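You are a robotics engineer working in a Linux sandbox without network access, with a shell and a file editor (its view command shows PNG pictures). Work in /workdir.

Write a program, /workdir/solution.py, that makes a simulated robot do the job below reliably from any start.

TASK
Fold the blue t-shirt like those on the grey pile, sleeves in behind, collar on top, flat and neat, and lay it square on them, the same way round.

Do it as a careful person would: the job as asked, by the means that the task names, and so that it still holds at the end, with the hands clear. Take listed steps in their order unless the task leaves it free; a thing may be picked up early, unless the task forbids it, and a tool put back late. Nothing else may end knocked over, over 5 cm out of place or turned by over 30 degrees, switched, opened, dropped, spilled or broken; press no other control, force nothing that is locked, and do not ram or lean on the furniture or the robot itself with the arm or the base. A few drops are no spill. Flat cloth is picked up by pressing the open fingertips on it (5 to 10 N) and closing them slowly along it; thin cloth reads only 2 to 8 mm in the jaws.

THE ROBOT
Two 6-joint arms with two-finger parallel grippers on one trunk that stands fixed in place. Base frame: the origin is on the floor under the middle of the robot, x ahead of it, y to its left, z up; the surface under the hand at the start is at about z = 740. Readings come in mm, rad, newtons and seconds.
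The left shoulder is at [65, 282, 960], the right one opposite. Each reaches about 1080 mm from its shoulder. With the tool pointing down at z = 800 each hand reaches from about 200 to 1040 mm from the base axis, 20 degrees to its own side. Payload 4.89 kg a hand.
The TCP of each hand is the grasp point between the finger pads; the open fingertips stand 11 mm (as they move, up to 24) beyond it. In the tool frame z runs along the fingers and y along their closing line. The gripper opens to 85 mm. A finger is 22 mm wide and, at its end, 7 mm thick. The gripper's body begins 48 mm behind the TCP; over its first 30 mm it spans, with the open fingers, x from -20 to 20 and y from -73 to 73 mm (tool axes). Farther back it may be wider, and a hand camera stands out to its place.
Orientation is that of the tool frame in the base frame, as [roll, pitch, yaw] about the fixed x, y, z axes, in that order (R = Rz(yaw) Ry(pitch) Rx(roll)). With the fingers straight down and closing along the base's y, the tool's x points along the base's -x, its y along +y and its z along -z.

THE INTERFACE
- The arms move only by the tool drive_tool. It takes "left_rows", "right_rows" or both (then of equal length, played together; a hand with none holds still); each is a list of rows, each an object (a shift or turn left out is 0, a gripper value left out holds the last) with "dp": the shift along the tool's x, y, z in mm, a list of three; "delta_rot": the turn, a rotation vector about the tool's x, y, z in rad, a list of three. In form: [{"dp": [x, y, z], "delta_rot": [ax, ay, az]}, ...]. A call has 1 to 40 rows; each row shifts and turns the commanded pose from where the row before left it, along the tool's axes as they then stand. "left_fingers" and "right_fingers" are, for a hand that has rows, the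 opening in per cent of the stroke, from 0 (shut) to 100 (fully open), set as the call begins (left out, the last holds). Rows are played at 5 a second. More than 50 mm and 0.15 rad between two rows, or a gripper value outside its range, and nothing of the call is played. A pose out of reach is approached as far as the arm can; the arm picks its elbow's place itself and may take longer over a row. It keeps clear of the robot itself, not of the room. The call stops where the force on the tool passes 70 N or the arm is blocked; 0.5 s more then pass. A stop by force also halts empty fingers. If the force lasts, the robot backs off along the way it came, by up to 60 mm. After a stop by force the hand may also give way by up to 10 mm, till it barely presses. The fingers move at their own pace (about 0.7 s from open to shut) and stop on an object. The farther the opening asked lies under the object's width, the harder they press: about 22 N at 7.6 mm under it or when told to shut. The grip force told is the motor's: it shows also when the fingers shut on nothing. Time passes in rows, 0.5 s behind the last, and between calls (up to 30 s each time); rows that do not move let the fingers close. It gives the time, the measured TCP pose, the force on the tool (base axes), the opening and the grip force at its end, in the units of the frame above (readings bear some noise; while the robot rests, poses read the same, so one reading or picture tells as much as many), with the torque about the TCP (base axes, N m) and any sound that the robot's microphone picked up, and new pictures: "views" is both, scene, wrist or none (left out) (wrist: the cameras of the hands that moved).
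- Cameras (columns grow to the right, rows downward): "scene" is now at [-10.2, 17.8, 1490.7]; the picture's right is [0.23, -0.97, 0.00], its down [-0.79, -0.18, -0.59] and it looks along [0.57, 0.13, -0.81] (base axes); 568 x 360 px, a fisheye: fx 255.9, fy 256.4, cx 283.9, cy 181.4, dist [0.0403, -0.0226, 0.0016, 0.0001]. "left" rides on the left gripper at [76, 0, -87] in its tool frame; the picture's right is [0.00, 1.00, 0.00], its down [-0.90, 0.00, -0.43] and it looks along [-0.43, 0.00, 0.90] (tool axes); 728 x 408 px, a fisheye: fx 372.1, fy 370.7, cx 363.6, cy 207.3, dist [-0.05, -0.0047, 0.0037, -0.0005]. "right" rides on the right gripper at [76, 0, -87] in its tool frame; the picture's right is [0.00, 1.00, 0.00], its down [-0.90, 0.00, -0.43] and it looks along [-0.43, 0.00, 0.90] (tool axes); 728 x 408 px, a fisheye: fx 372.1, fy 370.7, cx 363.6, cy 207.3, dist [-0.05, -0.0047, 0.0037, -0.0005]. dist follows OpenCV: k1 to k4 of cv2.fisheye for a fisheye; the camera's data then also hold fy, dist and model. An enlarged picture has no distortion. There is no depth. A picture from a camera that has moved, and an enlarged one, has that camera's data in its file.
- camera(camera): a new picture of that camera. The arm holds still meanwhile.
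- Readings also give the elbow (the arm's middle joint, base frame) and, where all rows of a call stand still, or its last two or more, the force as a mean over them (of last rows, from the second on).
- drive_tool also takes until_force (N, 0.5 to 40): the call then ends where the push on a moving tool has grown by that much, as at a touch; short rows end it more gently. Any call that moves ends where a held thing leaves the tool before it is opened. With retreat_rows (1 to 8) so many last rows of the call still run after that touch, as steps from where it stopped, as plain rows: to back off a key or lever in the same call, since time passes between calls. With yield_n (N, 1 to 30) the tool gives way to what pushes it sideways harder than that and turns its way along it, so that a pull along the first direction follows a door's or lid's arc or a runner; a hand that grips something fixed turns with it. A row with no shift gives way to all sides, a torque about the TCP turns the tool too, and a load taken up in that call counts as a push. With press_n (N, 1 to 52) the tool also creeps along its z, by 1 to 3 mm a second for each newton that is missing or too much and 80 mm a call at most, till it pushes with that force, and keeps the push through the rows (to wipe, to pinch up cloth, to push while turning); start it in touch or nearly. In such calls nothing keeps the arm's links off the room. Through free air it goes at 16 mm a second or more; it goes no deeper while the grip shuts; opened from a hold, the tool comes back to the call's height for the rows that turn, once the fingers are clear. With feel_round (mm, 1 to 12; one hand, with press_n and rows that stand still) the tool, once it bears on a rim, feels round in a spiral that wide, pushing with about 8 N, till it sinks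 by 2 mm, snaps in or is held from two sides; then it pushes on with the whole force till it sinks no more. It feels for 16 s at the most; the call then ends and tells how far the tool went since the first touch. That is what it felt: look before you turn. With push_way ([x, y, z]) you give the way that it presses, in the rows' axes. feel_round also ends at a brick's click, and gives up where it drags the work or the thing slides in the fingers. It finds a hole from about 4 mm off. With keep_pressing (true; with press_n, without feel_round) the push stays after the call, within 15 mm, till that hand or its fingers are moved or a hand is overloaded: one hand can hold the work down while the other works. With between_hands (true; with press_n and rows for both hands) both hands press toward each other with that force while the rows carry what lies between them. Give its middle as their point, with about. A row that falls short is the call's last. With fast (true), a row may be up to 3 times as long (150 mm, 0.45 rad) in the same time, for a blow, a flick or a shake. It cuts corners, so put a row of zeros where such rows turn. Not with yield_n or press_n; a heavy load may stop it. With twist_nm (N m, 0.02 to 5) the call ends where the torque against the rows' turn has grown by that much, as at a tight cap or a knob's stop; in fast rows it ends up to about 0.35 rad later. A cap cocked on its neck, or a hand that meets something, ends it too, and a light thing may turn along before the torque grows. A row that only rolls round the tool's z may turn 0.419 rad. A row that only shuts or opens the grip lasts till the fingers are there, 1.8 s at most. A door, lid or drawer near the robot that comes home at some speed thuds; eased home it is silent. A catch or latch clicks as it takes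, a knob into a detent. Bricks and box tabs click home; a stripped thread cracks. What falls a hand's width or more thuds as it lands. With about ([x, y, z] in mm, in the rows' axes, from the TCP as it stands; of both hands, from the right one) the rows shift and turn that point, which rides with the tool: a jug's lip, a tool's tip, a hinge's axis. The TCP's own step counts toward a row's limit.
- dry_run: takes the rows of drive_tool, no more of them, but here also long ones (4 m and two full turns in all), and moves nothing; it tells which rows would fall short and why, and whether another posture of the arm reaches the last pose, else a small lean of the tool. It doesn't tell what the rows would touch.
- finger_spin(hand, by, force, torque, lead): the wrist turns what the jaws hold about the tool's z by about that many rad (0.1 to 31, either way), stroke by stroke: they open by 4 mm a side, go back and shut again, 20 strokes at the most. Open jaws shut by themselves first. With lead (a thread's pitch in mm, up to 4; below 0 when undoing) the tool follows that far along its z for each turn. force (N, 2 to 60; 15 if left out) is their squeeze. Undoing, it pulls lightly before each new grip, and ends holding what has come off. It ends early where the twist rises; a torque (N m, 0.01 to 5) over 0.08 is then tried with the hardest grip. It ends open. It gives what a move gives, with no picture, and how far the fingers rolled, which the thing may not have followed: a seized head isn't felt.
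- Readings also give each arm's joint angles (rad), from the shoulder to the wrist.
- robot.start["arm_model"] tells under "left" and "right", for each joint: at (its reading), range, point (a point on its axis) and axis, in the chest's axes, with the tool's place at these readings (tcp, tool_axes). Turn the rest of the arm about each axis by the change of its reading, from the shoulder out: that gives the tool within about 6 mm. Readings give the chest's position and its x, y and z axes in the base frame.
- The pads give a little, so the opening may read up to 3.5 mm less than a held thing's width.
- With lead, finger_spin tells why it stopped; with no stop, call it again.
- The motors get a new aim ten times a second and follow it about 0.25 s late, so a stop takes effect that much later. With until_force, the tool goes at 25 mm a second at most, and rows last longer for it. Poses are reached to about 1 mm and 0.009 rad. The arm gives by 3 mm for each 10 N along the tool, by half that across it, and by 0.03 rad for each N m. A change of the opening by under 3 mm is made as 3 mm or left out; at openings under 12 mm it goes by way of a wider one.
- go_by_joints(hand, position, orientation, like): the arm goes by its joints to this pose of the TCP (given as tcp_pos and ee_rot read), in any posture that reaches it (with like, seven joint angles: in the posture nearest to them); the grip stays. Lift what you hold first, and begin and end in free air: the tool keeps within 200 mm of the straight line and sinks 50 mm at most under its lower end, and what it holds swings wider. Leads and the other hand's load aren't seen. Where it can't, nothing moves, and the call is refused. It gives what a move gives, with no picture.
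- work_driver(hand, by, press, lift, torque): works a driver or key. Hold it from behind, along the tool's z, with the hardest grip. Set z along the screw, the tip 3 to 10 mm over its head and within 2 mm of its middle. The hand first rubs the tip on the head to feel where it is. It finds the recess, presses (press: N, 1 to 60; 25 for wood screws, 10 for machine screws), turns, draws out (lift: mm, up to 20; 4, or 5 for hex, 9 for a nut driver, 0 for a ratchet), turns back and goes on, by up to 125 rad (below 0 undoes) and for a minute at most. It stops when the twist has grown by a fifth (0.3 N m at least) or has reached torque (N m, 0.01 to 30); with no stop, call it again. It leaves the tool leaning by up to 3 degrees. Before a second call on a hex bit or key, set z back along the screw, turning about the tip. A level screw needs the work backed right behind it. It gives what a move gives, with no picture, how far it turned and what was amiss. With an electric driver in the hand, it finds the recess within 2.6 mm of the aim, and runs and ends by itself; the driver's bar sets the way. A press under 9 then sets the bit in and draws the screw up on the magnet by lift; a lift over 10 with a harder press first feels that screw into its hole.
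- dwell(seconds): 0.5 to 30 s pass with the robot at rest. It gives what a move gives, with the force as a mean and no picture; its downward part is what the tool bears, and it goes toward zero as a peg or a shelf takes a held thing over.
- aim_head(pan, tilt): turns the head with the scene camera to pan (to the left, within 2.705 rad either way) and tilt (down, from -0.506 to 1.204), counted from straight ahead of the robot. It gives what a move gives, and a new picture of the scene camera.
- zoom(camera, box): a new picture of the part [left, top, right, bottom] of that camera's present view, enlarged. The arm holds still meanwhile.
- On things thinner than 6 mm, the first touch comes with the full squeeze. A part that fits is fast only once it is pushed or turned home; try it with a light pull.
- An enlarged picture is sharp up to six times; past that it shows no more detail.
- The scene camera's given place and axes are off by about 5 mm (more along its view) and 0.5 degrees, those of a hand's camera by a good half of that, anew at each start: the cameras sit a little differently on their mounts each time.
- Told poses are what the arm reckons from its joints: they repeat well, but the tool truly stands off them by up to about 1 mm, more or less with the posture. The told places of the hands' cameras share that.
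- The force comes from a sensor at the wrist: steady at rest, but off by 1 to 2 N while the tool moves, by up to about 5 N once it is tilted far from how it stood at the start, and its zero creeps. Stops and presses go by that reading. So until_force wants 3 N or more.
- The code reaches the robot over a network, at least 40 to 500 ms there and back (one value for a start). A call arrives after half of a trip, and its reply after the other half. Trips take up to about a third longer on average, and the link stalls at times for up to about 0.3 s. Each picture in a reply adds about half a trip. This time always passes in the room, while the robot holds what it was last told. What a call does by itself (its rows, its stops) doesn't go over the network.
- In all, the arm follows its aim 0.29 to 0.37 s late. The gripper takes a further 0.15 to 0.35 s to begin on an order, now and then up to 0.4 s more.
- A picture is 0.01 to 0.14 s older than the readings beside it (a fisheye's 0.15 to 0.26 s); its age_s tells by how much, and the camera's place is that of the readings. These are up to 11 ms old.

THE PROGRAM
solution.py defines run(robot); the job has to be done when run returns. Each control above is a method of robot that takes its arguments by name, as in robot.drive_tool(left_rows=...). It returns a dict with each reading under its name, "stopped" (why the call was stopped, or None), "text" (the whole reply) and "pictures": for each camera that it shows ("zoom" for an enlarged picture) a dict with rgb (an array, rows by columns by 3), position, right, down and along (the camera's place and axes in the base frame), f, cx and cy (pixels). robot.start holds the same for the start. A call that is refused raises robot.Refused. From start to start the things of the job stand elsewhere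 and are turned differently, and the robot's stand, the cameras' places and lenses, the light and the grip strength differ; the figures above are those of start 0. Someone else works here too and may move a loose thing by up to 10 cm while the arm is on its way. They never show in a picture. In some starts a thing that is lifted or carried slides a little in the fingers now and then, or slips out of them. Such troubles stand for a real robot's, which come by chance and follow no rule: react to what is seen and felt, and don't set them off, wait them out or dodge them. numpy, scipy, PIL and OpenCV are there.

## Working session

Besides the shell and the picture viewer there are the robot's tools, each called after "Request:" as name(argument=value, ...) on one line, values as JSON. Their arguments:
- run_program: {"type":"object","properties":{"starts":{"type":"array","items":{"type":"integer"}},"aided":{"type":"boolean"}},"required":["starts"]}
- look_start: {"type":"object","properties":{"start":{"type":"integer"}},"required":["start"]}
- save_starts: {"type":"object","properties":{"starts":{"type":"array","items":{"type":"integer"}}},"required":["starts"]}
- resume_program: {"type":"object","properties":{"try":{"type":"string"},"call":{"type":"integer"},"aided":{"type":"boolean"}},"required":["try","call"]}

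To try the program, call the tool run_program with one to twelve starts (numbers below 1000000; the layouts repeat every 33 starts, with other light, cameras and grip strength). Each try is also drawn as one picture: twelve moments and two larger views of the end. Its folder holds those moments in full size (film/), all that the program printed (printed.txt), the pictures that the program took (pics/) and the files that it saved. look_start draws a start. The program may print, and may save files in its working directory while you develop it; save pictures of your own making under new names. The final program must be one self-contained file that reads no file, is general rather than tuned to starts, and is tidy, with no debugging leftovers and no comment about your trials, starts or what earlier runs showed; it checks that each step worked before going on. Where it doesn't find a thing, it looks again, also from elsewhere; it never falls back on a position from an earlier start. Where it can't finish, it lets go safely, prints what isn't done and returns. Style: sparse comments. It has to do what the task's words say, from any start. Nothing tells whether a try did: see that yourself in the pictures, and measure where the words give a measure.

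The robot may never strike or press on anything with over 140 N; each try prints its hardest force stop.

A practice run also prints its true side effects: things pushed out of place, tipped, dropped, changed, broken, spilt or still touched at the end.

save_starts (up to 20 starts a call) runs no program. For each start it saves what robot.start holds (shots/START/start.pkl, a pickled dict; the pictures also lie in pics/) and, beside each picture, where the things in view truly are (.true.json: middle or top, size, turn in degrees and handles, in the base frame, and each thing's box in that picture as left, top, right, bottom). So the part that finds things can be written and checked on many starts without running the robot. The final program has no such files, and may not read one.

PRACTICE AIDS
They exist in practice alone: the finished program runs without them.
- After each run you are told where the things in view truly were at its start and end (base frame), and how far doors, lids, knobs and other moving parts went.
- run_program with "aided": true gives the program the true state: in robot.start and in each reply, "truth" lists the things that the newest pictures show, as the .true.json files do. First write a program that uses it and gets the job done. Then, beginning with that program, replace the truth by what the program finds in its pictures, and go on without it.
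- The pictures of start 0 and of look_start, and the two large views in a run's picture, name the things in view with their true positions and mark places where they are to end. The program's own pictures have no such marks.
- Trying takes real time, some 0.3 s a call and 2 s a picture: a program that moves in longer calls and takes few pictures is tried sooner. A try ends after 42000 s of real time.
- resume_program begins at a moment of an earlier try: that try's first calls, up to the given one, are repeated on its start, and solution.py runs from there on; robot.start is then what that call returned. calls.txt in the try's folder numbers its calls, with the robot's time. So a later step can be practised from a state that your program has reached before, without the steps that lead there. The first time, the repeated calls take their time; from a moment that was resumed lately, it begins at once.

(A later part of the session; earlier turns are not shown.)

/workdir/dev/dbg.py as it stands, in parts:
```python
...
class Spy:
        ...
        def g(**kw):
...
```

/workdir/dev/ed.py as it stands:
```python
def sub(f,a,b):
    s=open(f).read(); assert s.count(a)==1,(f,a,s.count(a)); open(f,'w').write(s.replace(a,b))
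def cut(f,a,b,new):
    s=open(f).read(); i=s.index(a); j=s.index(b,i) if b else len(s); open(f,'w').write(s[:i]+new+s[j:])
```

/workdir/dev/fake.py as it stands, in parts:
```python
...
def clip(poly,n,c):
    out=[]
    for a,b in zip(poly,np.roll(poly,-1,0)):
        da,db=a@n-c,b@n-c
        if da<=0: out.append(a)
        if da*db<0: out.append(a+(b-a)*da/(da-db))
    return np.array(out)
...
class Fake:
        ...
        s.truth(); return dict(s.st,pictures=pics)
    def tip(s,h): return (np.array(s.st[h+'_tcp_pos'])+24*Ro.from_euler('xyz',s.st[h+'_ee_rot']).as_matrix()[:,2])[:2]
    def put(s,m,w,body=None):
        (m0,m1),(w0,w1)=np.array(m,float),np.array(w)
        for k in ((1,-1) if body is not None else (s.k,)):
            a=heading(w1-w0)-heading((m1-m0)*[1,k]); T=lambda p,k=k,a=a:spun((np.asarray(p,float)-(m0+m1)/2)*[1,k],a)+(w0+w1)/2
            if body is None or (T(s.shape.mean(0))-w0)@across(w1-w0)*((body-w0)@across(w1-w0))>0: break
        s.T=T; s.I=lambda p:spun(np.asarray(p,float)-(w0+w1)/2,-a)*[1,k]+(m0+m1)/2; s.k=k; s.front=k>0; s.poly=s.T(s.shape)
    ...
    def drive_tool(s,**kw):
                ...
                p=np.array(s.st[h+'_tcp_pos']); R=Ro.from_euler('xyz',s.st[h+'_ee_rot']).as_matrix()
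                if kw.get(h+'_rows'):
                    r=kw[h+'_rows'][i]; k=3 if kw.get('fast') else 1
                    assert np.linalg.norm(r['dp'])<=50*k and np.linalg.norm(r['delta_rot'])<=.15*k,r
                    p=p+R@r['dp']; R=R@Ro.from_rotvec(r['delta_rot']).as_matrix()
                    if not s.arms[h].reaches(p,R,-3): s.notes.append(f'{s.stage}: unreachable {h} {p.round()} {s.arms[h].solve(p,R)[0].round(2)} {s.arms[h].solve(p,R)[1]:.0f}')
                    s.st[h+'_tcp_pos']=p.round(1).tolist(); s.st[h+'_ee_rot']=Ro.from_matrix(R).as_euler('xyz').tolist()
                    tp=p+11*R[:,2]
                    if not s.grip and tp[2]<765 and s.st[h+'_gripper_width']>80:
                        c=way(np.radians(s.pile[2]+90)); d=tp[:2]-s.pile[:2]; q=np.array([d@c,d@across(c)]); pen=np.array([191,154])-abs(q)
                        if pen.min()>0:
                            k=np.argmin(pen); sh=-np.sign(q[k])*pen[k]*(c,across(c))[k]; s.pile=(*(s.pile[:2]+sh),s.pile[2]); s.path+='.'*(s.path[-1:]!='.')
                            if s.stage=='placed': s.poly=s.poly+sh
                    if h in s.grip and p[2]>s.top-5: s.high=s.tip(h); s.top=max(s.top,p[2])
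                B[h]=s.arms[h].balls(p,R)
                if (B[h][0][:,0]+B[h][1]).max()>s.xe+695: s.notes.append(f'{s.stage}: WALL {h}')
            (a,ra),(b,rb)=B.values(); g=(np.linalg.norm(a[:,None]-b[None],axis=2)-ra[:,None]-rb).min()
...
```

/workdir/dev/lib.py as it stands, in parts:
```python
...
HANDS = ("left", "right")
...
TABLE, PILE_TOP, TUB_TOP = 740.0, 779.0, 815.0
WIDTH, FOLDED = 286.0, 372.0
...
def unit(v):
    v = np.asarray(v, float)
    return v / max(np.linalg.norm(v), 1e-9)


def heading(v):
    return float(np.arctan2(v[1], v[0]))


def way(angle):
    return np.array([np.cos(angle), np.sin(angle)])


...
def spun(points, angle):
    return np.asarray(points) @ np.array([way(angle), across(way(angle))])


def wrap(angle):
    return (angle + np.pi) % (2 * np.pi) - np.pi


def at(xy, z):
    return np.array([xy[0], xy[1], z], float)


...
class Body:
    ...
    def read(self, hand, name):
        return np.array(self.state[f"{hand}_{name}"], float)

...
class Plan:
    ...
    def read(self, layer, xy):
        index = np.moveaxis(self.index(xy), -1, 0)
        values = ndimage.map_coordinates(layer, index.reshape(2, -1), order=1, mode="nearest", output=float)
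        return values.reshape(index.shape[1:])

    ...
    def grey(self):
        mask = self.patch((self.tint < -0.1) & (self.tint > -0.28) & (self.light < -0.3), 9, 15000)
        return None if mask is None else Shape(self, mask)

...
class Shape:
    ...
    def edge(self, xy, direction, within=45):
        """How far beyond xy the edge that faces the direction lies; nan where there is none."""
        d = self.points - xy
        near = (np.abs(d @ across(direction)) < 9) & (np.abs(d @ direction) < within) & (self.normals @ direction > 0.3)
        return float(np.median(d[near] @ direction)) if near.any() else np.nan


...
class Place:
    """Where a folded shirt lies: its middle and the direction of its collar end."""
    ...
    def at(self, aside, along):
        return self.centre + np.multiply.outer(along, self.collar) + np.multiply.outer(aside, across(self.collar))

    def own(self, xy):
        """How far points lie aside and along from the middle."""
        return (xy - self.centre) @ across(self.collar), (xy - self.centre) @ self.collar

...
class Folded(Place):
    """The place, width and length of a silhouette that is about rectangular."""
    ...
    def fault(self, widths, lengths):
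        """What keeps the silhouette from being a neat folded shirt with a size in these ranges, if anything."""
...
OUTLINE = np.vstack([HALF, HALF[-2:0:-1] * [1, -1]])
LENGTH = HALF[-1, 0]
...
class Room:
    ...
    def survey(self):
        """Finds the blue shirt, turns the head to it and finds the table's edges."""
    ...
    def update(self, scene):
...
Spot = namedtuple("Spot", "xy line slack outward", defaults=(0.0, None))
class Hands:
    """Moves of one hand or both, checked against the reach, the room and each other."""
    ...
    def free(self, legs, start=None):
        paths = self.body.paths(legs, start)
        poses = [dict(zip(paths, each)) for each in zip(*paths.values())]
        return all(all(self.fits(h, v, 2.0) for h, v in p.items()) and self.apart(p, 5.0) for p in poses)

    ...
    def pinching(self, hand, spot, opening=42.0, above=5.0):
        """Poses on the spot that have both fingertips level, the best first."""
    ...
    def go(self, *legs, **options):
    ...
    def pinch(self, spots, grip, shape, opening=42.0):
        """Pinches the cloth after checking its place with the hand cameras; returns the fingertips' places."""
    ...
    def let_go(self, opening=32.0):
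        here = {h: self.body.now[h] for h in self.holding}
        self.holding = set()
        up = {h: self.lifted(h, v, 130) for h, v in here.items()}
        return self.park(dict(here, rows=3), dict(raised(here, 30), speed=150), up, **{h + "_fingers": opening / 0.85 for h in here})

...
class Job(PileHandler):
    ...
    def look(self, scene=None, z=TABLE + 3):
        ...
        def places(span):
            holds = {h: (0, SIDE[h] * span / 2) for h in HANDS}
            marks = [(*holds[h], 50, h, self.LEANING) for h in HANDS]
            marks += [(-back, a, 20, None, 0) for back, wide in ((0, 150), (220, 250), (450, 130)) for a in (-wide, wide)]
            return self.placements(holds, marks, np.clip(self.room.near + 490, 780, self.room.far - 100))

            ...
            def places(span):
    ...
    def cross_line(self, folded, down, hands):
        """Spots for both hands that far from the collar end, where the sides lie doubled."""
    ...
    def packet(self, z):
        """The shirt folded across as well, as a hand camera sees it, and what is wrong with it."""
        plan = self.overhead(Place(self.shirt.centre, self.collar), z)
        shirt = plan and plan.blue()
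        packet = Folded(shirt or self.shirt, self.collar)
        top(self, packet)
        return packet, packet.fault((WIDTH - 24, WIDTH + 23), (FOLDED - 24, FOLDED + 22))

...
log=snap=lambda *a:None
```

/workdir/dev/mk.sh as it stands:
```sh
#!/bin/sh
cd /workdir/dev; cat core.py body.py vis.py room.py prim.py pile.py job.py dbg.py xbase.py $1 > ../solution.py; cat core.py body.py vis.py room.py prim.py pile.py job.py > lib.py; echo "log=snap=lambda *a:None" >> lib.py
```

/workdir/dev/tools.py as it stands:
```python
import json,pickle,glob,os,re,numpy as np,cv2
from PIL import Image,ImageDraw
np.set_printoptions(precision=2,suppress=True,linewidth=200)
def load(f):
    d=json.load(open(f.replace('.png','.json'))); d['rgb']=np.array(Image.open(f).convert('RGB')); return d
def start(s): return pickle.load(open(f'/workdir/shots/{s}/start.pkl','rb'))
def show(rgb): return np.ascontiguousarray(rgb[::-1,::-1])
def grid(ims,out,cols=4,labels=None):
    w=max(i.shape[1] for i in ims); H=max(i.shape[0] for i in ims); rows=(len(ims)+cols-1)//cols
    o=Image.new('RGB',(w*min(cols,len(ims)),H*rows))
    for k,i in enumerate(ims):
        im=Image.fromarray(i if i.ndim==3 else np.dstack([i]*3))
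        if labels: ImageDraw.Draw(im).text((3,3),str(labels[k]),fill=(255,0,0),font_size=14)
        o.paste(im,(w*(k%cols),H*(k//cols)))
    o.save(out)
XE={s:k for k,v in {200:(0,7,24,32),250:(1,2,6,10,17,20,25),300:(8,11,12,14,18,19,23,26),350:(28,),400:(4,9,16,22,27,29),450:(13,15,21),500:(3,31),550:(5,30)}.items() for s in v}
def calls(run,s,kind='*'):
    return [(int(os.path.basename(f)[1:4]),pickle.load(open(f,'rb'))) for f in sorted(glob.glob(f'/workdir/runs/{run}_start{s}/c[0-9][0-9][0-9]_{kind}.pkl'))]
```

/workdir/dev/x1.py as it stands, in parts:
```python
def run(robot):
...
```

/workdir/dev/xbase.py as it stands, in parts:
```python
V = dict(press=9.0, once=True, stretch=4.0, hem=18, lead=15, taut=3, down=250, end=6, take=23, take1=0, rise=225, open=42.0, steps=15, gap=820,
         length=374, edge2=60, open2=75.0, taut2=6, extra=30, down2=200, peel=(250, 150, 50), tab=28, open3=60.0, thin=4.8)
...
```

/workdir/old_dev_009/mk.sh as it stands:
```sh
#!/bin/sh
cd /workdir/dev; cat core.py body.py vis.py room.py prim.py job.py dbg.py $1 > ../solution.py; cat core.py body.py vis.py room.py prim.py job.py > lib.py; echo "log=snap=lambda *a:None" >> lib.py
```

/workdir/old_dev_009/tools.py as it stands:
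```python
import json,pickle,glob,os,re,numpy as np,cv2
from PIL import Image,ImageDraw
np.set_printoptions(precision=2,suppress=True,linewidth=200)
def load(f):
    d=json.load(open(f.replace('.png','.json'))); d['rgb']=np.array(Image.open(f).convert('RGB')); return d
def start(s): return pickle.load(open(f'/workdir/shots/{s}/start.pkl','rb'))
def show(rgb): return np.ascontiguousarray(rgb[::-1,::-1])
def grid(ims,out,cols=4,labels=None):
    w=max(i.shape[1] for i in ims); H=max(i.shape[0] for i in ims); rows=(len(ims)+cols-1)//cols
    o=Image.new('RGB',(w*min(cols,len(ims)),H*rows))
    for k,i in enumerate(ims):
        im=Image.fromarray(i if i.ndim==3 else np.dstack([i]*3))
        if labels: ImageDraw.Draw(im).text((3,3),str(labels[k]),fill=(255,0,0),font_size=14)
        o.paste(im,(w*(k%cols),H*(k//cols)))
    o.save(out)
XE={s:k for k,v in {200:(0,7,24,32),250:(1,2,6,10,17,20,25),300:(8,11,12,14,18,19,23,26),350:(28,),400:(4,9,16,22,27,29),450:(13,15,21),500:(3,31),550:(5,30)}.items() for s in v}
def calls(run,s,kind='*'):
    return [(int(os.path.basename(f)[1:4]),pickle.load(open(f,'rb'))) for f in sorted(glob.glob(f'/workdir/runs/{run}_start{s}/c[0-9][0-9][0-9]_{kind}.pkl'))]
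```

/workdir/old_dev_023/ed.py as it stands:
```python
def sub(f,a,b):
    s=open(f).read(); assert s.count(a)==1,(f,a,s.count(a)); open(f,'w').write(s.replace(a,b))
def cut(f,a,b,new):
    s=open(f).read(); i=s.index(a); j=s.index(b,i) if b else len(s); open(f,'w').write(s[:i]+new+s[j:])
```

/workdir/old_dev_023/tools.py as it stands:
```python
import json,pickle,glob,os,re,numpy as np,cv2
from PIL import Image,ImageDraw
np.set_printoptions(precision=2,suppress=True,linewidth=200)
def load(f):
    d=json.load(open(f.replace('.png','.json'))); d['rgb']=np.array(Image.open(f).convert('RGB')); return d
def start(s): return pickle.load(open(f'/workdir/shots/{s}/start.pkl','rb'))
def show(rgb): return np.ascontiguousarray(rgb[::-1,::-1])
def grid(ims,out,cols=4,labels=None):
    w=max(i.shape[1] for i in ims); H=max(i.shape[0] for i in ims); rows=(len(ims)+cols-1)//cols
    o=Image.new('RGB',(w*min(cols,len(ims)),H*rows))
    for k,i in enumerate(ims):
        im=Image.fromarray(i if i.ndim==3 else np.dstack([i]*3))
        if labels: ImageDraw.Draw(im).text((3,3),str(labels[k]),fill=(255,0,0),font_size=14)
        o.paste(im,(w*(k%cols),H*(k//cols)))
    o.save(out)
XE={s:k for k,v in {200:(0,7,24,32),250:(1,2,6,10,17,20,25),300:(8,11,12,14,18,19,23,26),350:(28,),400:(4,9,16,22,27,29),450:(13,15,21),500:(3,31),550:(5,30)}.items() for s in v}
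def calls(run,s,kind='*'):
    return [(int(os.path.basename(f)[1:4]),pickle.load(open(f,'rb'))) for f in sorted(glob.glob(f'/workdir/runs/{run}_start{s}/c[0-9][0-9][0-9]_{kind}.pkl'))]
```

```bash
cd /workdir/dev; python fake.py 30 5 17 | cut -c1-200; grep -v '^    \(left\|right\|T\) ' /tmp/fake/log.txt | grep -v '^#' | grep -v '^V\|SNAP\|reg\|tip ' | cut -c1-200 | head -120; cat fview.py
```

```text
30 550 llfffsllffff END the shirt could not be folded neatly snaps 15 [0. 0.] clock 249.2 cpu 23 2 ['relined']
5 550 llflflflfl END the shirt could not be folded neatly snaps 16 [0 0] clock 224.0 cpu 15 4 ['relined']
17 250 llfffsp.Pp. END None snaps 12 [-0. -2.] clock 203.7 cpu 7 14 ['heap: ARMS -24']
START 30
    ! 
    ! 
   pile [ 845.5  -222.36] [ 0.98 -0.17] 289 359 21
   lack 132 goal [ 846. -222.]
    ! 
   merit 0.25 area 38
    ! 
    ! 
    ! 
    ! 
    ! 
    ! 
    ! 
   merit 0.29 area 81
    ! 
    ! 
    ! 
    ! 
    ! 
    ! 
    ! 
   merit 0.31 area 81
   lay 1 110 [1040.53  258.21] [1040.53 -511.79] back 500 lean 0.0 0.4 0.0 0.4 0.0 0.3 0.4 0.4
    ! 
    ! 
    ! 
    ! 
    ! 
   lay 1 110 [1040.53  258.21] [1040.53 -511.79] back 500 lean 0.0 0.4 0.0 0.4 0.0 0.3 0.4 0.4
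    ! 
    ! 
   span 758
   lay 1 99 [1040.53  252.38] [1040.53 -505.96] back 500 lean 0.0 0.2 0.0 0.2 0.0 0.3 0.4 0.4
    ! 
    ! 
   merit 0.71 area 250
   widths 1 [272 333 368 356 311 268 223 177 135  89  53   7   0   0   0   0] False
   widths -1 [271 332 365 360 340 323 305 253 252 252 251 248 248 247 247 246] False
   side -1 flip True top left going 1.0 [[75.0, 185.0], [668.0, 212.0]]
   lay 1.0 135 [1008.34  540.06] [999.72 -53.64] back 625 lean 0.0 0.0 0.0 0.0 0.0 0.2 0.3 0.4
    ! 
    ! 
    ! 
    ! 
    ! 
   lay 1.0 135 [1008.34  540.06] [999.72 -53.64] back 625 lean 0.0 0.0 0.0 0.0 0.0 0.2 0.3 0.4
    ! 
    ! 
   span 583
   lay 1.0 131 [1008.    524.52] [1000.05  -58.11] back 625 lean 0.0 0.0 0.0 0.0 0.0 0.2 0.3 0.4
    ! 
    ! 
   merit 0.51 area 293
   widths 1 [178 182 185 187 190 194 195 199 202 203 207 209 212 215 217 220] False
   widths -1 [264   0   0   0   0   0   0   0   0   0   0   0   0   0   0   0] True
   side -1 flip False top left going -1.0 [[61.0, 150.0], [672.0, 150.0]]
   lay -1.0 34 [633.97 580.15] [597.09 -33.74] back 440 lean 1.2 1.3 1.2 1.3 0.0 0.0 0.0 0.0
    ! 
    ! 
    ! 
    ! 
    ! 
   lay -1.0 32 [633.9 579.1] [597.15 -32.68] back 440 lean 1.2 1.3 1.2 1.3 0.0 0.0 0.0 0.0
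    ! 
    ! 
    ! 
   merit 0.75 area 274
   widths 1 [272 334 366 360 342 322 302 252 251 251 250 249 249 248 248 247] True
   widths -1 [141 141 142 142 142 142 142 142 142 143 143 143 143 143 143 143] True
   tuck [902.04 574.32] [866.58 -39.85] ('left', 'right') 0
    ! 
    ! 
    ! 
    ! 
    ! 
    ! 
    ! 
    ! 
   widths 1 [118 118 118 119 119 119 119 119 119 119 119 120 120 120 120 120] False
   widths -1 [141 141 141 141 141 141 141 141 141 141 141 141 141 141 141 142] True
   folded [752. 284.] [0.06 1.  ] size 259 688 ext 262 692 fill 0.964 notch 20 peaks [ 63. -84.]
   OUT OF REACH
   merit 0.41 area 174
    ! 
    ! 
    ! 
    ! 
    ! 
    ! 
    ! 
   merit 0.33 area 83
    ! 
    ! 
    ! 
    ! 
    ! 
    ! 
    ! 
   merit 0.27 area 82
   lay 1 110 [1040.53  258.21] [1040.53 -511.79] back 500 lean 0.0 0.4 0.0 0.4 0.0 0.3 0.4 0.4
    ! 
    ! 
    ! 
    ! 
    ! 
   lay 1 110 [1040.53  258.21] [1040.53 -511.79] back 500 lean 0.0 0.4 0.0 0.4 0.0 0.3 0.4 0.4
    ! 
    ! 
   span 760
   lay 1 101 [1040.53  253.38] [1040.53 -506.96] back 470 lean 0.0 0.2 0.0 0.2 0.0 0.3 0.4 0.4
    ! 
    ! 
   merit 0.72 area 252
   widths 1 [274 336 370 359 317 271 229 183 138  95  56  13   0   0   0   0] False
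   widths -1 [273 334 366 360 341 324 304 253 253 252 250 248 248 247 247 246] False
   side -1 flip True top left going 1.0 [[76.0, 185.0], [668.0, 212.0]]
   lay 1.0 135 [1008.31  539.58] [999.75 -53.17] back 625 lean 0.0 0.0 0.0 0.0 0.0 0.1 0.3 0.4
    ! 
AGAIN the shirt is not where it was seen
import sys; A=sys.argv[1:]; sys.argv=['x']; sys.path.insert(0,'/workdir/dev')
from fake import *
V0=dict(S.V); ims=[]
oi=Fake.release
def rel(s):
    G=[s.tip(h) for h in s.grip]; oi(s); s.hist.append((s.poly.copy(),G,s.stage))
Fake.release=rel
for n in A:
    F=Fake(int(n)); F.hist=[]; S.V.update(V0); S.V['spread']=6; S.Job.shows_front=lambda self,p:F.front
    try: S.run(F)
    except Exception as e: print(repr(e))
    im=np.full((300,560,3),255,np.uint8); T=lambda p:np.round(np.c_[280-(np.atleast_2d(p)[:,1]-F.tc)/3,270-(np.atleast_2d(p)[:,0]-F.xe)/3]).astype(np.int32)
    box=lambda a,b,c,d: np.array([[a,c],[b,c],[b,d],[a,d]],float)
    cv2.polylines(im,[T(box(F.xe,F.xe+700,F.tc-800,F.tc+800)),T(box(F.xe+270,F.xe+600,F.tc+510,F.tc+770)),T(spun(FOLD-[174,0],np.radians(F.pile[2]-90))+F.pile[:2])],True,(0,0,0))
    for k,(p,G,st) in enumerate(F.hist[-3:]):
        c=[(0,170,0),(0,0,255),(255,0,0)][k]; cv2.polylines(im,[T(p)],True,c)
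        for g in G: cv2.circle(im,tuple(T(g)[0].tolist()),3,c,-1)
    ims.append(im)
grid(ims,'/workdir/pics/a.png',3,A)
```

```bash
cd /workdir/dev; cat why.py why2.py
```

```text
import sys; A=sys.argv[1:]; sys.argv=['x']; sys.path.insert(0,'/workdir/dev')
from fake import *
import collections
C=collections.Counter(); of=S.Hands.fits; oa=S.Hands.apart; osn=S.snap
def fits(self,hand,v,spare=12.):
    r=of(self,hand,v,spare)
    if not r:
        c,rad=self.body.balls(hand,v); q,st=self.body.arms[hand].solve(v[:3],S.frame(v)); rg=self.body.arms[hand].range
        why='stretch' if st<=spare else f'joint{np.flatnonzero((q<=rg[:,0])|(q>=rg[:,1]))}' if not self.body.reaches(hand,v,spare) else 'wall' if not self.room.off_walls(c,rad,18.) else 'table' if (c[:,2]-rad).min()<742 else 'things'
        C[(hand,why,int(v[0]//100*100),int(v[1]//100*100),int(v[2]//100*100))]+=1
    return r
def apart(self,p,by=12.):
    r=oa(self,p,by)
    if not r: C[('gap',*[int(x//100*100) for v in p.values() for x in v[:3]])]+=1
    return r
S.Hands.fits=fits; S.Hands.apart=apart
def snap(job,name,*a):
    if name=='look' and F.path.count('l')<2: C.clear()
    osn(job,name,*a)
S.snap=snap
V0=dict(S.V)
for n in A:
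    C.clear(); F=Fake(int(n)); S.V.update(V0); S.V['spread']=min(S.V['spread'],6); S.Job.shows_front=lambda self,p:F.front
    try: S.run(F)
    except Exception as e: print(repr(e))
    print('==',n,F.path,*[f'{v}{k}' for k,v in C.most_common(7)])
import sys; A=sys.argv[1:]; sys.argv=['x']; sys.path.insert(0,'/workdir/dev')
from fake import *
import collections
from itertools import islice
oc=S.Job.carry
class Stop(Exception): pass
def carry(self, folded, down, opening, places, top, length):
    spots=self.cross_line(folded,down)
    grips=list(islice(self.grips(spots,opening=opening,above=12.0),40))
    print('spots',{h:s.xy.round() for h,s in spots.items()},'grips',len(grips),[len(list(self.pinching(h,s,opening=opening,above=12.))) for h,s in spots.items()])
    print([ (p.centre.round().tolist(),p.collar.round(1).tolist()) for p in places])
    ol=S.Hands.poses; C=collections.Counter()
    def poses(self,places,height,*a,**k):
        r=ol(self,places,height,*a,**k)
        if r is None: C[(round(height),*[tuple((v//20*20).astype(int).tolist()) for v in places.values()])]+=1
        return r
    S.Hands.poses=poses
    try: return oc(self,folded,down,opening,places,top,length)
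    except S.Again:
        print(C.most_common(8)); print([[v.round(2) for v in g[1].values()] for g in grips[:3]]); raise Stop
    finally: S.Hands.poses=ol
S.Job.carry=carry
for n in A:
    F=Fake(int(n)); S.Job.shows_front=lambda self,p:F.front
    try: S.run(F)
    except Stop: pass
```

```bash
cd /workdir/dev; cat > why2.py <<'E'
import sys; A=sys.argv[1:]; sys.argv=['x']; sys.path.insert(0,'/workdir/dev')
from fake import *
import collections
from itertools import islice
oc=S.Job.carry
class Stop(Exception): pass
def carry(self, folded, down, opening, places, top, length):
    for hands in (HANDS,HANDS[::-1]):
        spots=self.cross_line(folded,down,hands)
        grips=list(islice(self.grips(spots,opening=opening,above=12.0),40))
        print('spots',{h:s.xy.round() for h,s in spots.items()},'grips',len(grips),[len(list(self.pinching(h,s,opening=opening,above=12.))) for h,s in spots.items()])
    print([ (p.centre.round().tolist(),p.collar.round(1).tolist()) for p in places])
    ol=S.Hands.poses; C=collections.Counter()
    def poses(self,places,height,*a,**k):
        r=ol(self,places,height,*a,**k)
        if r is None: C[(round(height),*[tuple((v//20*20).astype(int).tolist()) for v in places.values()])]+=1
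        return r
    S.Hands.poses=poses
    try:
        r=oc(self,folded,down,opening,places,top,length)
        if not r: print(C.most_common(8)); print([[v.round(2) for v in g[1].values()] for g in grips[:3]]); raise Stop
        return r
    finally: S.Hands.poses=ol
S.Job.carry=carry
for n in A:
    F=Fake(int(n)); S.Job.shows_front=lambda self,p:F.front
    try: S.run(F)
    except Stop: pass
E
python why2.py 30; python fake.py 5 | cut -c1-100;  grep -v '^    \(left\|right\|T\|!\) ' /tmp/fake/log.txt | grep -v '^#' | grep -v '^V\|SNAP\|reg\|tip ' | cut -c1-200 | head -24
```

```text
spots {'left': array([680., 258.]), 'right': array([819., 250.])} grips 0 [13, 2]
spots {'right': array([680., 258.]), 'left': array([819., 250.])} grips 32 [12, 11]
[([781.0, 340.0], [1.0, 0.0]), ([781.0, 360.0], [1.0, 0.0]), ([781.0, 380.0], [1.0, 0.0]), ([781.0, 320.0], [1.0, 0.0]), ([821.0, 380.0], [1.0, 0.0]), ([701.0, 420.0], [0.0, 1.0]), ([701.0, 400.0], [0.0, 1.0]), ([701.0, 380.0], [0.0, 1.0])]
[((354, (840, 480), (680, 500)), 96), ((354, (820, 380), (680, 400)), 51), ((354, (820, 280), (660, 300)), 51), ((424, (820, 380), (680, 400)), 21), ((424, (820, 280), (660, 300)), 21), ((424, (800, 460), (660, 460)), 9), ((424, (780, 520), (640, 520)), 8), ((424, (780, 500), (640, 520)), 8)]
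[[array([676.67, 258.57, 768.97,  -0.06,   0.24,  -0.01]), array([821.17, 249.97, 767.99,  -0.06,  -0.12,   0.01])], [array([678.41, 258.46, 767.99,  -0.06,   0.12,  -0.01]), array([822.91, 249.87, 768.97,  -0.06,  -0.24,   0.01])], [array([674.98, 258.67, 769.7 ,  -0.06,   0.36,  -0.02]), array([821.17, 249.97, 767.99,  -0.06,  -0.12,   0.01])]]
5 550 llflflflfl END the shirt could not be folded neatly snaps 16 [0 0] clock 224.0 cpu 14 4 ['reli
START 5
   pile [ 853.89 -547.72] [ 1.   -0.01] 290 358 21
   lack 26 goal [ 854. -548.]
   merit 0.26 area 40
   merit 0.27 area 82
   merit 0.32 area 82
   lay 1 226 [1044.16  347.16] [ 997.98 -421.45] back 560 lean 0.0 0.0 0.0 0.0 0.0 0.0 0.3 0.2
   lay 1 226 [1044.16  347.16] [ 997.98 -421.45] back 560 lean 0.0 0.0 0.0 0.0 0.0 0.0 0.3 0.2
   span 759
   lay 1 174 [1058.81  361.47] [1013.32 -395.76] back 560 lean 0.0 0.0 0.0 0.0 0.2 0.0 0.6 0.8
   merit 0.72 area 248
   widths 1 [271 332 367 361 341 323 302 251 251 250 250 249 249 248 247 247] False
   widths -1 [273 339 372 351 308 263 222 176 130  89  43   0   0   0   0   0] False
   side 1 flip True top right going 1.0 [[75.0, 185.0], [668.0, 212.0]]
   side 1 flip True top right going 1.0 [[63.0, 150.0], [668.0, 212.0]]
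   side 1 flip True top right going 1.0 [[97.0, 230.0], [668.0, 212.0]]
AGAIN the shirt is not where it was seen
   merit 0.72 area 248
   widths 1 [271 332 367 361 341 323 302 251 251 250 250 249 249 248 247 247] False
   widths -1 [273 339 372 351 308 263 222 176 130  89  43   0   0   0   0   0] False
   side 1 flip True top right going 1.0 [[75.0, 185.0], [668.0, 212.0]]
   side 1 flip True top right going 1.0 [[63.0, 150.0], [668.0, 212.0]]
   side 1 flip True top right going 1.0 [[97.0, 230.0], [668.0, 212.0]]
   merit 0.29 area 82
```

```bash
cd /workdir/runs; ls | sed 's/_start.*//' | uniq -c | tr '\n' ' '; echo; for r in 009 010 011 012 013 014 015 016 017 018 019 020 021 022; do d=$(ls -d ${r}_* | head -1); echo "== $(ls -d ${r}_* | tr '\n' ' ')"; grep -m1 '^V' $d/log.txt | cut -c1-420; grep 'folded \|PLACED' $d/log.txt | cut -c1-170| tail -3; done; ls 022_*; cat ../dev/x3.py
```

```text
      1 002       1 004       4 005      12 006      11 007       2 008      12 009      12 010       1 011       1 012       1 013       1 014       1 015       1 016       1 017       1 018       1 019       1 020       2 021       1 022      12 023 
== 009_start0 009_start10 009_start12 009_start13 009_start14 009_start16 009_start19 009_start2 009_start4 009_start6 009_start8 009_start9 
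V {'press': 7.0, 'first': 42.0, 'lead': 15, 'taut': 3, 'down': 250, 'end': 6, 'take': 0, 'rise': 225, 'open': 42.0, 'take2': 0, 'open2': 42.0, 'inset': 15, 'open3': 50.0, 'extra': 30, 'spread': 7}
== 010_start0 010_start10 010_start12 010_start13 010_start14 010_start16 010_start19 010_start2 010_start4 010_start6 010_start8 010_start9 
V {'press': 7.0, 'regrip': 'again', 'stretch': 3.0, 'hem': 18, 'lead': 15, 'taut': 3, 'down': 250, 'end': 6, 'take': 0, 'rise': 225, 'rise2': 0, 'open': 42.0, 'take2': 0, 'edge2': 22, 'open2': 42.0, 'inset': 15, 'open3': 50.0, 'extra': 30, 'spread': 8, 'how': 'T1'}
== 011_start6 
== 012_start8 
== 013_start8 
== 014_start6 
V {'press': 7.0, 'regrip': 'again', 'stretch': 3.0, 'hem': 18, 'lead': 15, 'taut': 3, 'down': 250, 'end': 6, 'take': 12, 'take1': 4, 'rise': 225, 'open': 42.0, 'spread': 12, 'length': 372, 'edge2': 55, 'open2': 42.0, 'taut2': 3, 'end2': 12, 'extra': 10, 'dip': 10, 'slope': 0, 'down2': 200, 'peel': (250, 150, 50)}
== 015_start6 
V {'press': 7.0, 'regrip': 'again', 'stretch': 3.0, 'hem': 18, 'lead': 15, 'taut': 3, 'down': 250, 'end': 6, 'take': 12, 'take1': 4, 'rise': 225, 'open': 42.0, 'spread': 12, 'length': 372, 'edge2': 55, 'open2': 42.0, 'taut2': 3, 'end2': 12, 'extra': 10, 'dip': 10, 'slope': 0, 'down2': 200, 'peel': (250, 150, 50)}
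== 016_start6 
V {'press': 7.0, 'regrip': 'again', 'stretch': 3.0, 'hem': 18, 'lead': 15, 'taut': 3, 'down': 250, 'end': 6, 'take': 12, 'take1': 4, 'rise': 225, 'open': 42.0, 'spread': 12, 'length': 372, 'edge2': 55, 'open2': 42.0, 'taut2': 3, 'end2': 12, 'extra': 10, 'dip': 10, 'slope': 0, 'down2': 200, 'peel': (250, 150, 50)}
PLACED off -2 -12 ang -3.6 size 309 370 ext -197 180 -183 174
== 017_start6 
V {'press': 10.0, 'regrip': 'again', 'stretch': 3.0, 'hem': 18, 'lead': 15, 'taut': 3, 'down': 250, 'end': 6, 'take': 12, 'take1': 4, 'rise': 225, 'open': 42.0, 'spread': 12, 'length': 372, 'edge2': 35, 'open2': 75.0, 'taut2': 3, 'end2': 12, 'extra': 10, 'dip': 10, 'slope': 0, 'down2': 200, 'peel': (250, 150, 50)}
PLACED off -13 -6 ang 1.2 size 313 365 ext -206 161 -169 158
== 018_start6 
V {'press': 5.0, 'regrip': 'again', 'stretch': 3.0, 'hem': 18, 'lead': 15, 'taut': 3, 'down': 250, 'end': 6, 'take': 12, 'take1': 4, 'rise': 225, 'open': 42.0, 'spread': 12, 'length': 372, 'edge2': 18, 'open2': 60.0, 'taut2': 6, 'end2': 12, 'extra': 10, 'dip': 10, 'slope': 0, 'down2': 200, 'peel': (250, 150, 50)}
== 019_start6 
V {'press': 10.0, 'regrip': 'again', 'stretch': 3.0, 'hem': 18, 'lead': 15, 'taut': 3, 'down': 250, 'end': 6, 'take': 12, 'take1': 4, 'rise': 225, 'open': 42.0, 'spread': 12, 'length': 372, 'edge2': 65, 'open2': 75.0, 'taut2': 6, 'end2': 28, 'extra': 10, 'dip': 10, 'slope': 0, 'down2': 200, 'peel': (250, 150, 50)}
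PLACED off -2 -16 ang -2.4 size 291 368 ext -192 180 -170 137
== 020_start6 
V {'press': 9.0, 'regrip': 'again', 'stretch': 3.0, 'hem': 18, 'lead': 15, 'taut': 3, 'down': 250, 'end': 6, 'take': 12, 'take1': 4, 'rise': 225, 'open': 42.0, 'spread': 12, 'length': 372, 'edge2': 76, 'open2': 75.0, 'taut2': 6, 'end2': 28, 'extra': 10, 'dip': 10, 'slope': 0, 'down2': 200, 'peel': (250, 150, 50)}
PLACED off -4 -16 ang -4.0 size 274 357 ext -189 171 -160 136
== 021_start13 021_start29 
== 022_start6 
V {'press': 9.0, 'regrip': 'again', 'stretch': 3.0, 'hem': 18, 'lead': 15, 'taut': 3, 'down': 250, 'end': 6, 'take': 12, 'take1': 4, 'rise': 225, 'open': 42.0, 'spread': 12, 'length': 372, 'edge2': 60, 'open2': 75.0, 'taut2': 6, 'end2': 28, 'extra': 10, 'dip': 10, 'slope': 0, 'down2': 200, 'peel': (250, 150, 50), 'two': 45, 'open3': 60.0}
PLACED off 4 -3 ang 0.8 size 291 394 ext -197 203 -152 153
c001_aim_head.pkl
c002_aim_head.pkl
c003_zoom.pkl
c004_drive_tool.pkl
c005_drive_tool.pkl
c010_drive_tool.pkl
c011_drive_tool.pkl
c012_drive_tool.pkl
c013_drive_tool.pkl
c014_zoom.pkl
c015_drive_tool.pkl
c020_drive_tool.pkl
c021_drive_tool.pkl
c022_drive_tool.pkl
c023_drive_tool.pkl
c024_drive_tool.pkl
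c025_drive_tool.pkl
calls.txt
film
film.png
log.txt
pics
printed.txt
solution.py
top.png
v01.pkl
v01.png
v02.pkl
v02.png
v03.png


def run(robot):
    robot = Spy(robot); job = Job(robot); b = job.body; room = job.room
    b.play(b.paths([job.PARKED])); job.look(room.survey())
    def see():
        pile = Folded(job.overhead(room.pile.centre, room.pile.collar, PILE_TOP - 7).grey(), room.pile.collar)
        print('PILE', pile.centre, pile.collar, round(pile.width), round(pile.length), [(t['centre'], t['yaw'], t['tilt']) for t in robot.truth if 'folded' in t['name']]); room.pile = pile
        return pile
    def push(pile, side, by):
        yaw = heading(pile.collar) + np.pi / 2
        P = lambda d, z: tipped(at(pile.at(side * (143 + 11 - d), -10), z), yaw, (0, 0), 85)
        print([bool(b.reaches('right', P(d, 746))) for d in (-25, by)], room.right)
        job.go({'right': P(-25, 900)}, {'right': P(-25, 746), 'speed': 200}, right_fingers=100)
        job.go({'right': P(by / 2, 746), 'speed': 80}); print(b.state['right_force'])
        job.go({'right': P(by, 746), 'speed': 80}, views='both'); print(b.state['right_force'])
        job.go({'right': P(by - 15, 746)}, {'right': P(by - 15, 900)})
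    push(see(), -1, 140); push(see(), 1, 140); see(); job.park()grep: 011_start6/log.txt: No such file or directory
grep: 011_start6/log.txt: No such file or directory
grep: 012_start8/log.txt: No such file or directory
grep: 012_start8/log.txt: No such file or directory
grep: 013_start8/log.txt: No such file or directory
grep: 013_start8/log.txt: No such file or directory
```

```bash
cd /workdir/dev; cat tops.py; rm -f ../pics/a.png; python tops.py 023 0 1 2 4 6 8 13 14; python - <<'E'
from tools import *
c=calls('023',1,'drive_tool'); print(c[-1][1]['truth'])
E
grep 'folded \|PLACED\|held' ../runs/023_start{0,1,2,4,6,8,13,14}/log.txt | cut -c17-160
```

```text
"""tops.py run starts : the wrist views of the packets"""
import sys,re; from tools import *
A=sys.argv[1:]; run=A[0]; ims=[]; names=[]
for s in A[1:]:
    d=f'/workdir/runs/{run}_start{s}'
    for k in re.findall(r'SNAP (\d+) top',open(d+'/log.txt').read()):
        ims.append(np.array(Image.open(f'{d}/v{int(k):02d}.png'))[25:275,45:255]); names.append(f'{s}:{k}')
grid(ims,'/workdir/pics/a.png',8,names)
[{'name': 'blue work t-shirt', 'centre': [451.0, -395.0, 791.0], 'corners': [[276.0, -292.0, 796.0], [313.0, -549.0, 788.0], [637.0, -517.0, 785.0], [600.0, -241.0, 780.0]], 'top_z': 817.0, 'own_corners': [[562.0, -315.0, 787.0], [593.0, -410.0, 784.0], [544.0, -383.0, 784.0], [540.0, -412.0, 799.0]], 'lies_open': 0.28, 'neck': [634.0, -362.0, 779.0]}]
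t0/log.txt:   folded [520.  96.] [-0.  1.] size 256 675 ext 262 679 fill 0.948 notch 18 peaks [ 85. -64.]
t0/log.txt:   held 6.8 7.2
t0/log.txt:   folded [564. 181.] [ 1.   -0.03] size 285 386 ext 302 391 fill 0.882 notch 17 peaks [ 68. -81.]
t0/log.txt:   held 8.7 8.0
t0/log.txt:   folded [ 548. -165.] [ 0.99 -0.17] size 288 375 ext 322 378 fill 0.857 notch 16 peaks [ 78. -65.]
t0/log.txt:END the shirt could not be folded neatly
t1/log.txt:   folded [ 518. -354.] [ 0. -1.] size 257 679 ext 273 683 fill 0.922 notch 18 peaks [ 77. -74.]
t1/log.txt:   held 7.2 7.2
t1/log.txt:   folded [475. -76.] [1.   0.02] size 263 374 ext 279 374 fill 0.898 notch 18 peaks [ 73. -67.]
t1/log.txt:   held 7.9 6.8
t1/log.txt:   folded [ 481. -392.] [0.99 0.13] size 271 370 ext 288 366 fill 0.91 notch 10 peaks [ 84. -55.]
t1/log.txt:PLACED edges [  6.  -4.   7. -13.] ang 0.3
t1/log.txt:   folded [ 467. -394.] [0.99 0.14] size 271 370 ext 288 363 fill 0.914 notch 8 peaks [ 85. -59.]
t2/log.txt:   folded [570. 174.] [0. 1.] size 259 687 ext 276 690 fill 0.913 notch 18 peaks [ 75. -85.]
t2/log.txt:   held 7.3 8.4
t2/log.txt:   folded [567. 142.] [ 1.   -0.02] size 280 376 ext 300 382 fill 0.872 notch 17 peaks [ 70. -75.]
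t2/log.txt:   held 9.2 7.7
t2/log.txt:   folded [ 574. -243.] [ 1.   -0.03] size 283 362 ext 298 366 fill 0.891 notch 22 peaks [ 76. -77.]
t2/log.txt:PLACED edges [ -5.  17.   5. -11.] ang -0.3
t2/log.txt:   folded [ 571. -277.] [ 1.   -0.04] size 282 361 ext 300 365 fill 0.887 notch 21 peaks [ 71. -79.]
t4/log.txt:    ! stopped in row 11 (left hand): the held thing left the tool; the commanded pose is now the measured one
t4/log.txt:AGAIN stopped in row 11 (left hand): the held thing left the tool; the commanded pose is now the measured one
t4/log.txt:   folded [619. 143.] [ 0.02 -1.  ] size 271 697 ext 284 709 fill 0.923 notch 18 peaks [ 88. -69.]
t4/log.txt:   held 6.5 8.4
t4/log.txt:   folded [586. 282.] [-0.03 -1.  ] size 295 361 ext 323 363 fill 0.856 notch 16 peaks [ 73. -74.]
t4/log.txt:END the shirt could not be folded neatly
t6/log.txt:   folded [533. 203.] [0.02 1.  ] size 263 681 ext 288 681 fill 0.9 notch 14 peaks [ 79. -67.]
t6/log.txt:   held 7.0 7.0
t6/log.txt:   folded [573. 242.] [ 1.   -0.01] size 282 372 ext 304 379 fill 0.877 notch 20 peaks [ 76. -72.]
t6/log.txt:   held 8.9 7.8
t6/log.txt:   folded [ 498. -101.] [1.   0.08] size 286 361 ext 310 370 fill 0.862 notch 19 peaks [ 83. -56.]
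t6/log.txt:END the shirt could not be folded neatly
t8/log.txt:   folded [629. 120.] [-0.02  1.  ] size 249 678 ext 258 680 fill 0.937 notch 18 peaks [ 78. -71.]
t8/log.txt:   held 6.8 8.4
t8/log.txt:   folded [555. 209.] [1.   0.07] size 265 377 ext 281 375 fill 0.89 notch 4 peaks [ 23. -89.]
t8/log.txt:END the shirt could not be folded neatly
t13/log.txt:   folded [679.  80.] [0.03 1.  ] size 276 689 ext 295 692 fill 0.911 notch 15 peaks [ 79. -69.]
t13/log.txt:   held 7.1 6.4
t13/log.txt:   folded [691. 205.] [1.   0.02] size 303 378 ext 323 381 fill 0.876 notch 17 peaks [ 69. -82.]
t13/log.txt:END the shirt could not be folded neatly
t14/log.txt:    ! stopped in row 8 (left hand): the held thing left the tool; the commanded pose is now the measured one
t14/log.txt:   folded [631. 208.] [0.01 1.  ] size 249 681 ext 263 686 fill 0.919 notch 16 peaks [ 96. -56.]
t14/log.txt:   held 6.1 12.5
t14/log.txt:   folded [550. 152.] [ 1.   -0.05] size 265 380 ext 297 378 fill 0.852 notch 13 peaks [ 75. -52.]
t14/log.txt:   held 6.4 10.4
t14/log.txt:   folded [ 558. -173.] [0.99 0.11] size 282 373 ext 311 373 fill 0.856 notch 17 peaks [ 64. -56.]
t14/log.txt:END the shirt could not be folded neatly
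```

View /workdir/pics/a.png

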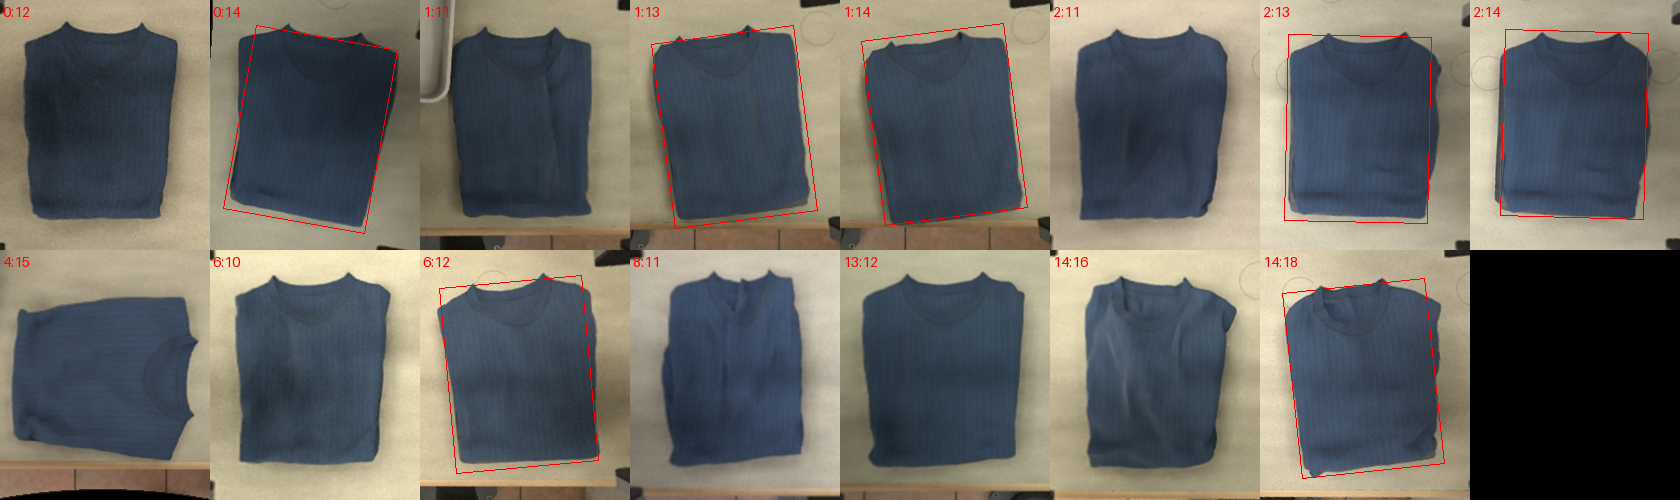

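```bash
cd /workdir/dev; cat > x2.py <<'E'


def drape(self, folded, place, top):
    out = folded.collar
    for hands in (HANDS, HANDS[::-1]):
        spots = {}
        for hand, side in zip(hands, (1, -1)):
            xy = folded.at(side * (folded.width / 2 - V['edge4']), folded.length / 2 - 30)
            spots[hand] = Spot(xy + out * (np.nan_to_num(folded.shape.edge(xy, out)) - V['inset4']), heading(out))
        if hands != HANDS:
            place = Place(place.centre, -place.collar)
        d0 = folded.length / 2 - np.mean([folded.own(s.xy)[1] for s in spots.values()])
        hang = LENGTH - d0 - V['open4'] / 2
        upper = FOLDED - d0 - V['open4'] / 2

        def plan(low, held):
            twist = wrap(heading(place.collar) - heading(out))
            middle = (held["left"] + held["right"]) / 2
            arms = {h: xy - middle + V['taut4'] * unit(xy - middle) for h, xy in held.items()}
            pair = lambda xy, angle: {h: xy + spun(arms[h], angle) for h in HANDS}
            hem = place.at(0, -FOLDED / 2 + hang - upper)
            first, high = middle - 300 * out, top + hang + 30
            ways = [(pair(middle, 0), 35, 0, {"speed": 120}), (pair(first, 0), 450, 0, {"speed": 250})]
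            ways += [(pair(first + t * (hem - first), t * twist), 450 + t * (high - 450), t * twist, {"rows": 3}) for t in (1 - np.cos(np.arange(1, 9) * np.pi / 8)) / 2]
            ways += [(pair(hem, twist), high, twist, {"rows": 5}), (pair(hem, twist), top + hang, twist, {"speed": 150})]
            ways += [(pair(place.at(0, -FOLDED / 2 - V['back4']), twist), top + upper + V['rise4'], twist, {"speed": 200})]
            ways += [(pair(place.at(0, -FOLDED / 2 + upper - d), twist), top + h, twist, {"speed": v}) for d, h, v in ((45, 60, 200), (0, 18, 100))]
            legs = self.legs({h: low[h][3] for h in HANDS}, *ways, rolls={h: low[h][4:] @ way(low[h][3]) for h in HANDS})
            return legs if legs and self.free(legs, low) else None

        for grip in islice(self.grips(spots, opening=V['open4'], above=9.0), 40):
            legs = plan(grip[1], {h: s.xy for h, s in spots.items()})
            if legs:
                log('   drape', hands, *[s.xy.round() for s in spots.values()], round(d0), *[legs[k][h][4:].round(1) for k in (0, 11, -1) for h in HANDS])
                held = self.pinch(spots, grip, folded.shape, V['open4'])
                log('   held', *[self.body.read(h, "gripper_width") for h in HANDS])
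                legs = plan(self.body.now, held) or legs
                self.go(*legs[:11], views="scene")
                self.go(*legs[11:13], views="scene")
                self.go(*legs[13:])
                self.collar = place.collar
                self.look(self.let_go(), TABLE + top + 12)
                return True
    log('NO DRAPE')


def run(robot):
    import os
    robot = Spy(robot); V.update(edge4=32, inset4=24, open4=42.0, taut4=3, back4=0, rise4=0); log('V', V)
    job = Job(robot); Hands.PITCHES = np.arange(-15, 16) * 0.1
    try:
        job.look(job.room.survey(), TABLE + 6)
        job.room.pile = Place(job.room.grey.centre, way(0))
        strip = Folded(job.shirt); job.collar = strip.collar; strip.fault((0, 999), (0, 999))
        drape(job, strip, Place(np.array([520., 150.]), way(0)), 0.0)
        job.packet(TABLE + 8)
    except (Again, Hopeless) as e:
        log('END', repr(e)); print(repr(e))
E
sh mk.sh x2.py; cat > dry.py <<'E'
"""dry.py: plans x2 on the saved picture of the resumed moment"""
import sys; sys.argv=['x']; sys.path.insert(0,'/workdir/dev')
from fake import *
F=Fake(6); F.shape=clip(clip(OUTLINE,np.array([0,1.]),135),np.array([0,-1.]),135); F.k=1
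F.put(np.array([[0,0],[690,0.]]),np.array([[533,548],[533,-142.]])); F.stage='strip'
for h in HANDS:
    F.start[h+'_tcp_pos']=F.st[h+'_tcp_pos']=S.Hands.PARKED[h][:3].tolist()
try: S.run(F)
except Exception: traceback.print_exc()
print(F.notes[:3])
E
python dry.py; grep -v '^    \(left\|right\|T\|!\) ' /tmp/fake/log.txt | grep -v '^#' | grep -v '^V\|SNAP\|reg\|tip ' | cut -c1-200 | head -24; grep 'folded \|carry' ../runs/022_start6/log.txt | cut -c1-200
```

```text
[]
   folded [530. 200.] [-0.  1.] size 270 685 ext 270 686 fill 0.975 notch 23 peaks [ 73. -73.]
NO DRAPE
   folded [535. 199.] [0. 1.] size 268 603 ext 269 586 fill 1.021 notch -146 peaks []
```

```bash
cd /workdir/dev; cat >> dry.py <<'E'
E
python - <<'E'
import sys; sys.argv=['x']; sys.path.insert(0,'/workdir/dev')
from fake import *
import collections
C=collections.Counter(); ol=S.Hands.poses
def poses(self,places,height,*a,**k):
    r=ol(self,places,height,*a,**k)
    if r is None: C[(round(height),*[tuple((v//20*20).astype(int).tolist()) for v in places.values()])]+=1
    return r
S.Hands.poses=poses
exec(open('/workdir/dev/dry.py').read().split('from fake import *')[1])
print(C.most_common(9))
E
```

```text
[]
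[]
```

```bash
cd /workdir/dev; python - <<'E'
from ed import *
sub('x2.py',"V['inset4']), heading(out))","V['inset4']), heading(out), 1.1)")
sub('x2.py',", rolls={h: low[h][4:] @ way(low[h][3]) for h in HANDS})",")")
sub('x2.py',"; Hands.PITCHES = np.arange(-15, 16) * 0.1","")
E
sh mk.sh x2.py; python dry.py; grep -v '^    \(left\|right\|T\|!\) ' /tmp/fake/log.txt | grep -v '^#' | grep -v '^V\|SNAP\|reg\|tip ' | cut -c1-200 | head -24
```

```text
[]
   folded [530. 200.] [-0.  1.] size 270 685 ext 270 686 fill 0.975 notch 23 peaks [ 73. -73.]
   drape ('right', 'left') [427. 499.] [633. 500.] 43 [0. 0.] [0.2 0.4] [0. 0.] [0.1 0.1] [0. 0.] [0. 0.]
   held 6.0 6.0
   folded [242. 148.] [-1.   -0.01] size 290 359 ext 293 362 fill 0.942 notch 22 peaks [ 75. -76.]
```

Request:
resume_program(try="010_start6", call=94, aided=true)

```text
start 6: the program ran to its end; ended at 235 s after 15 calls; force stops 0; side effects: none; picture: runs/024_start6/film.png
truly, at the start (base frame, mm): blue work t-shirt middle [529.0, 138.0, 779.0], its own corners (two of the hem, then the upper outer ends) [[434.0, 231.0, 742.0], [495.0, 175.0, 742.0], [487.0, 82.0, 741.0], [509.0, 282.0, 741.0]], the middle of its top edge [633.0, 77.0, 742.0], 14% lying open; folded work t-shirt middle [510.0, -376.0, 769.0], turned -85.0 degrees; folded work t-shirt middle [525.0, -366.0, 749.0], turned -88.0 degrees
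truly, at the end (base frame, mm): blue work t-shirt middle [528.0, 145.0, 755.0], its own corners (two of the hem, then the upper outer ends) [[662.0, 304.0, 742.0], [647.0, 3.0, 741.0], [412.0, -28.0, 741.0], [421.0, 322.0, 748.0]], the middle of its top edge [664.0, 147.0, 762.0], 33% lying open
```

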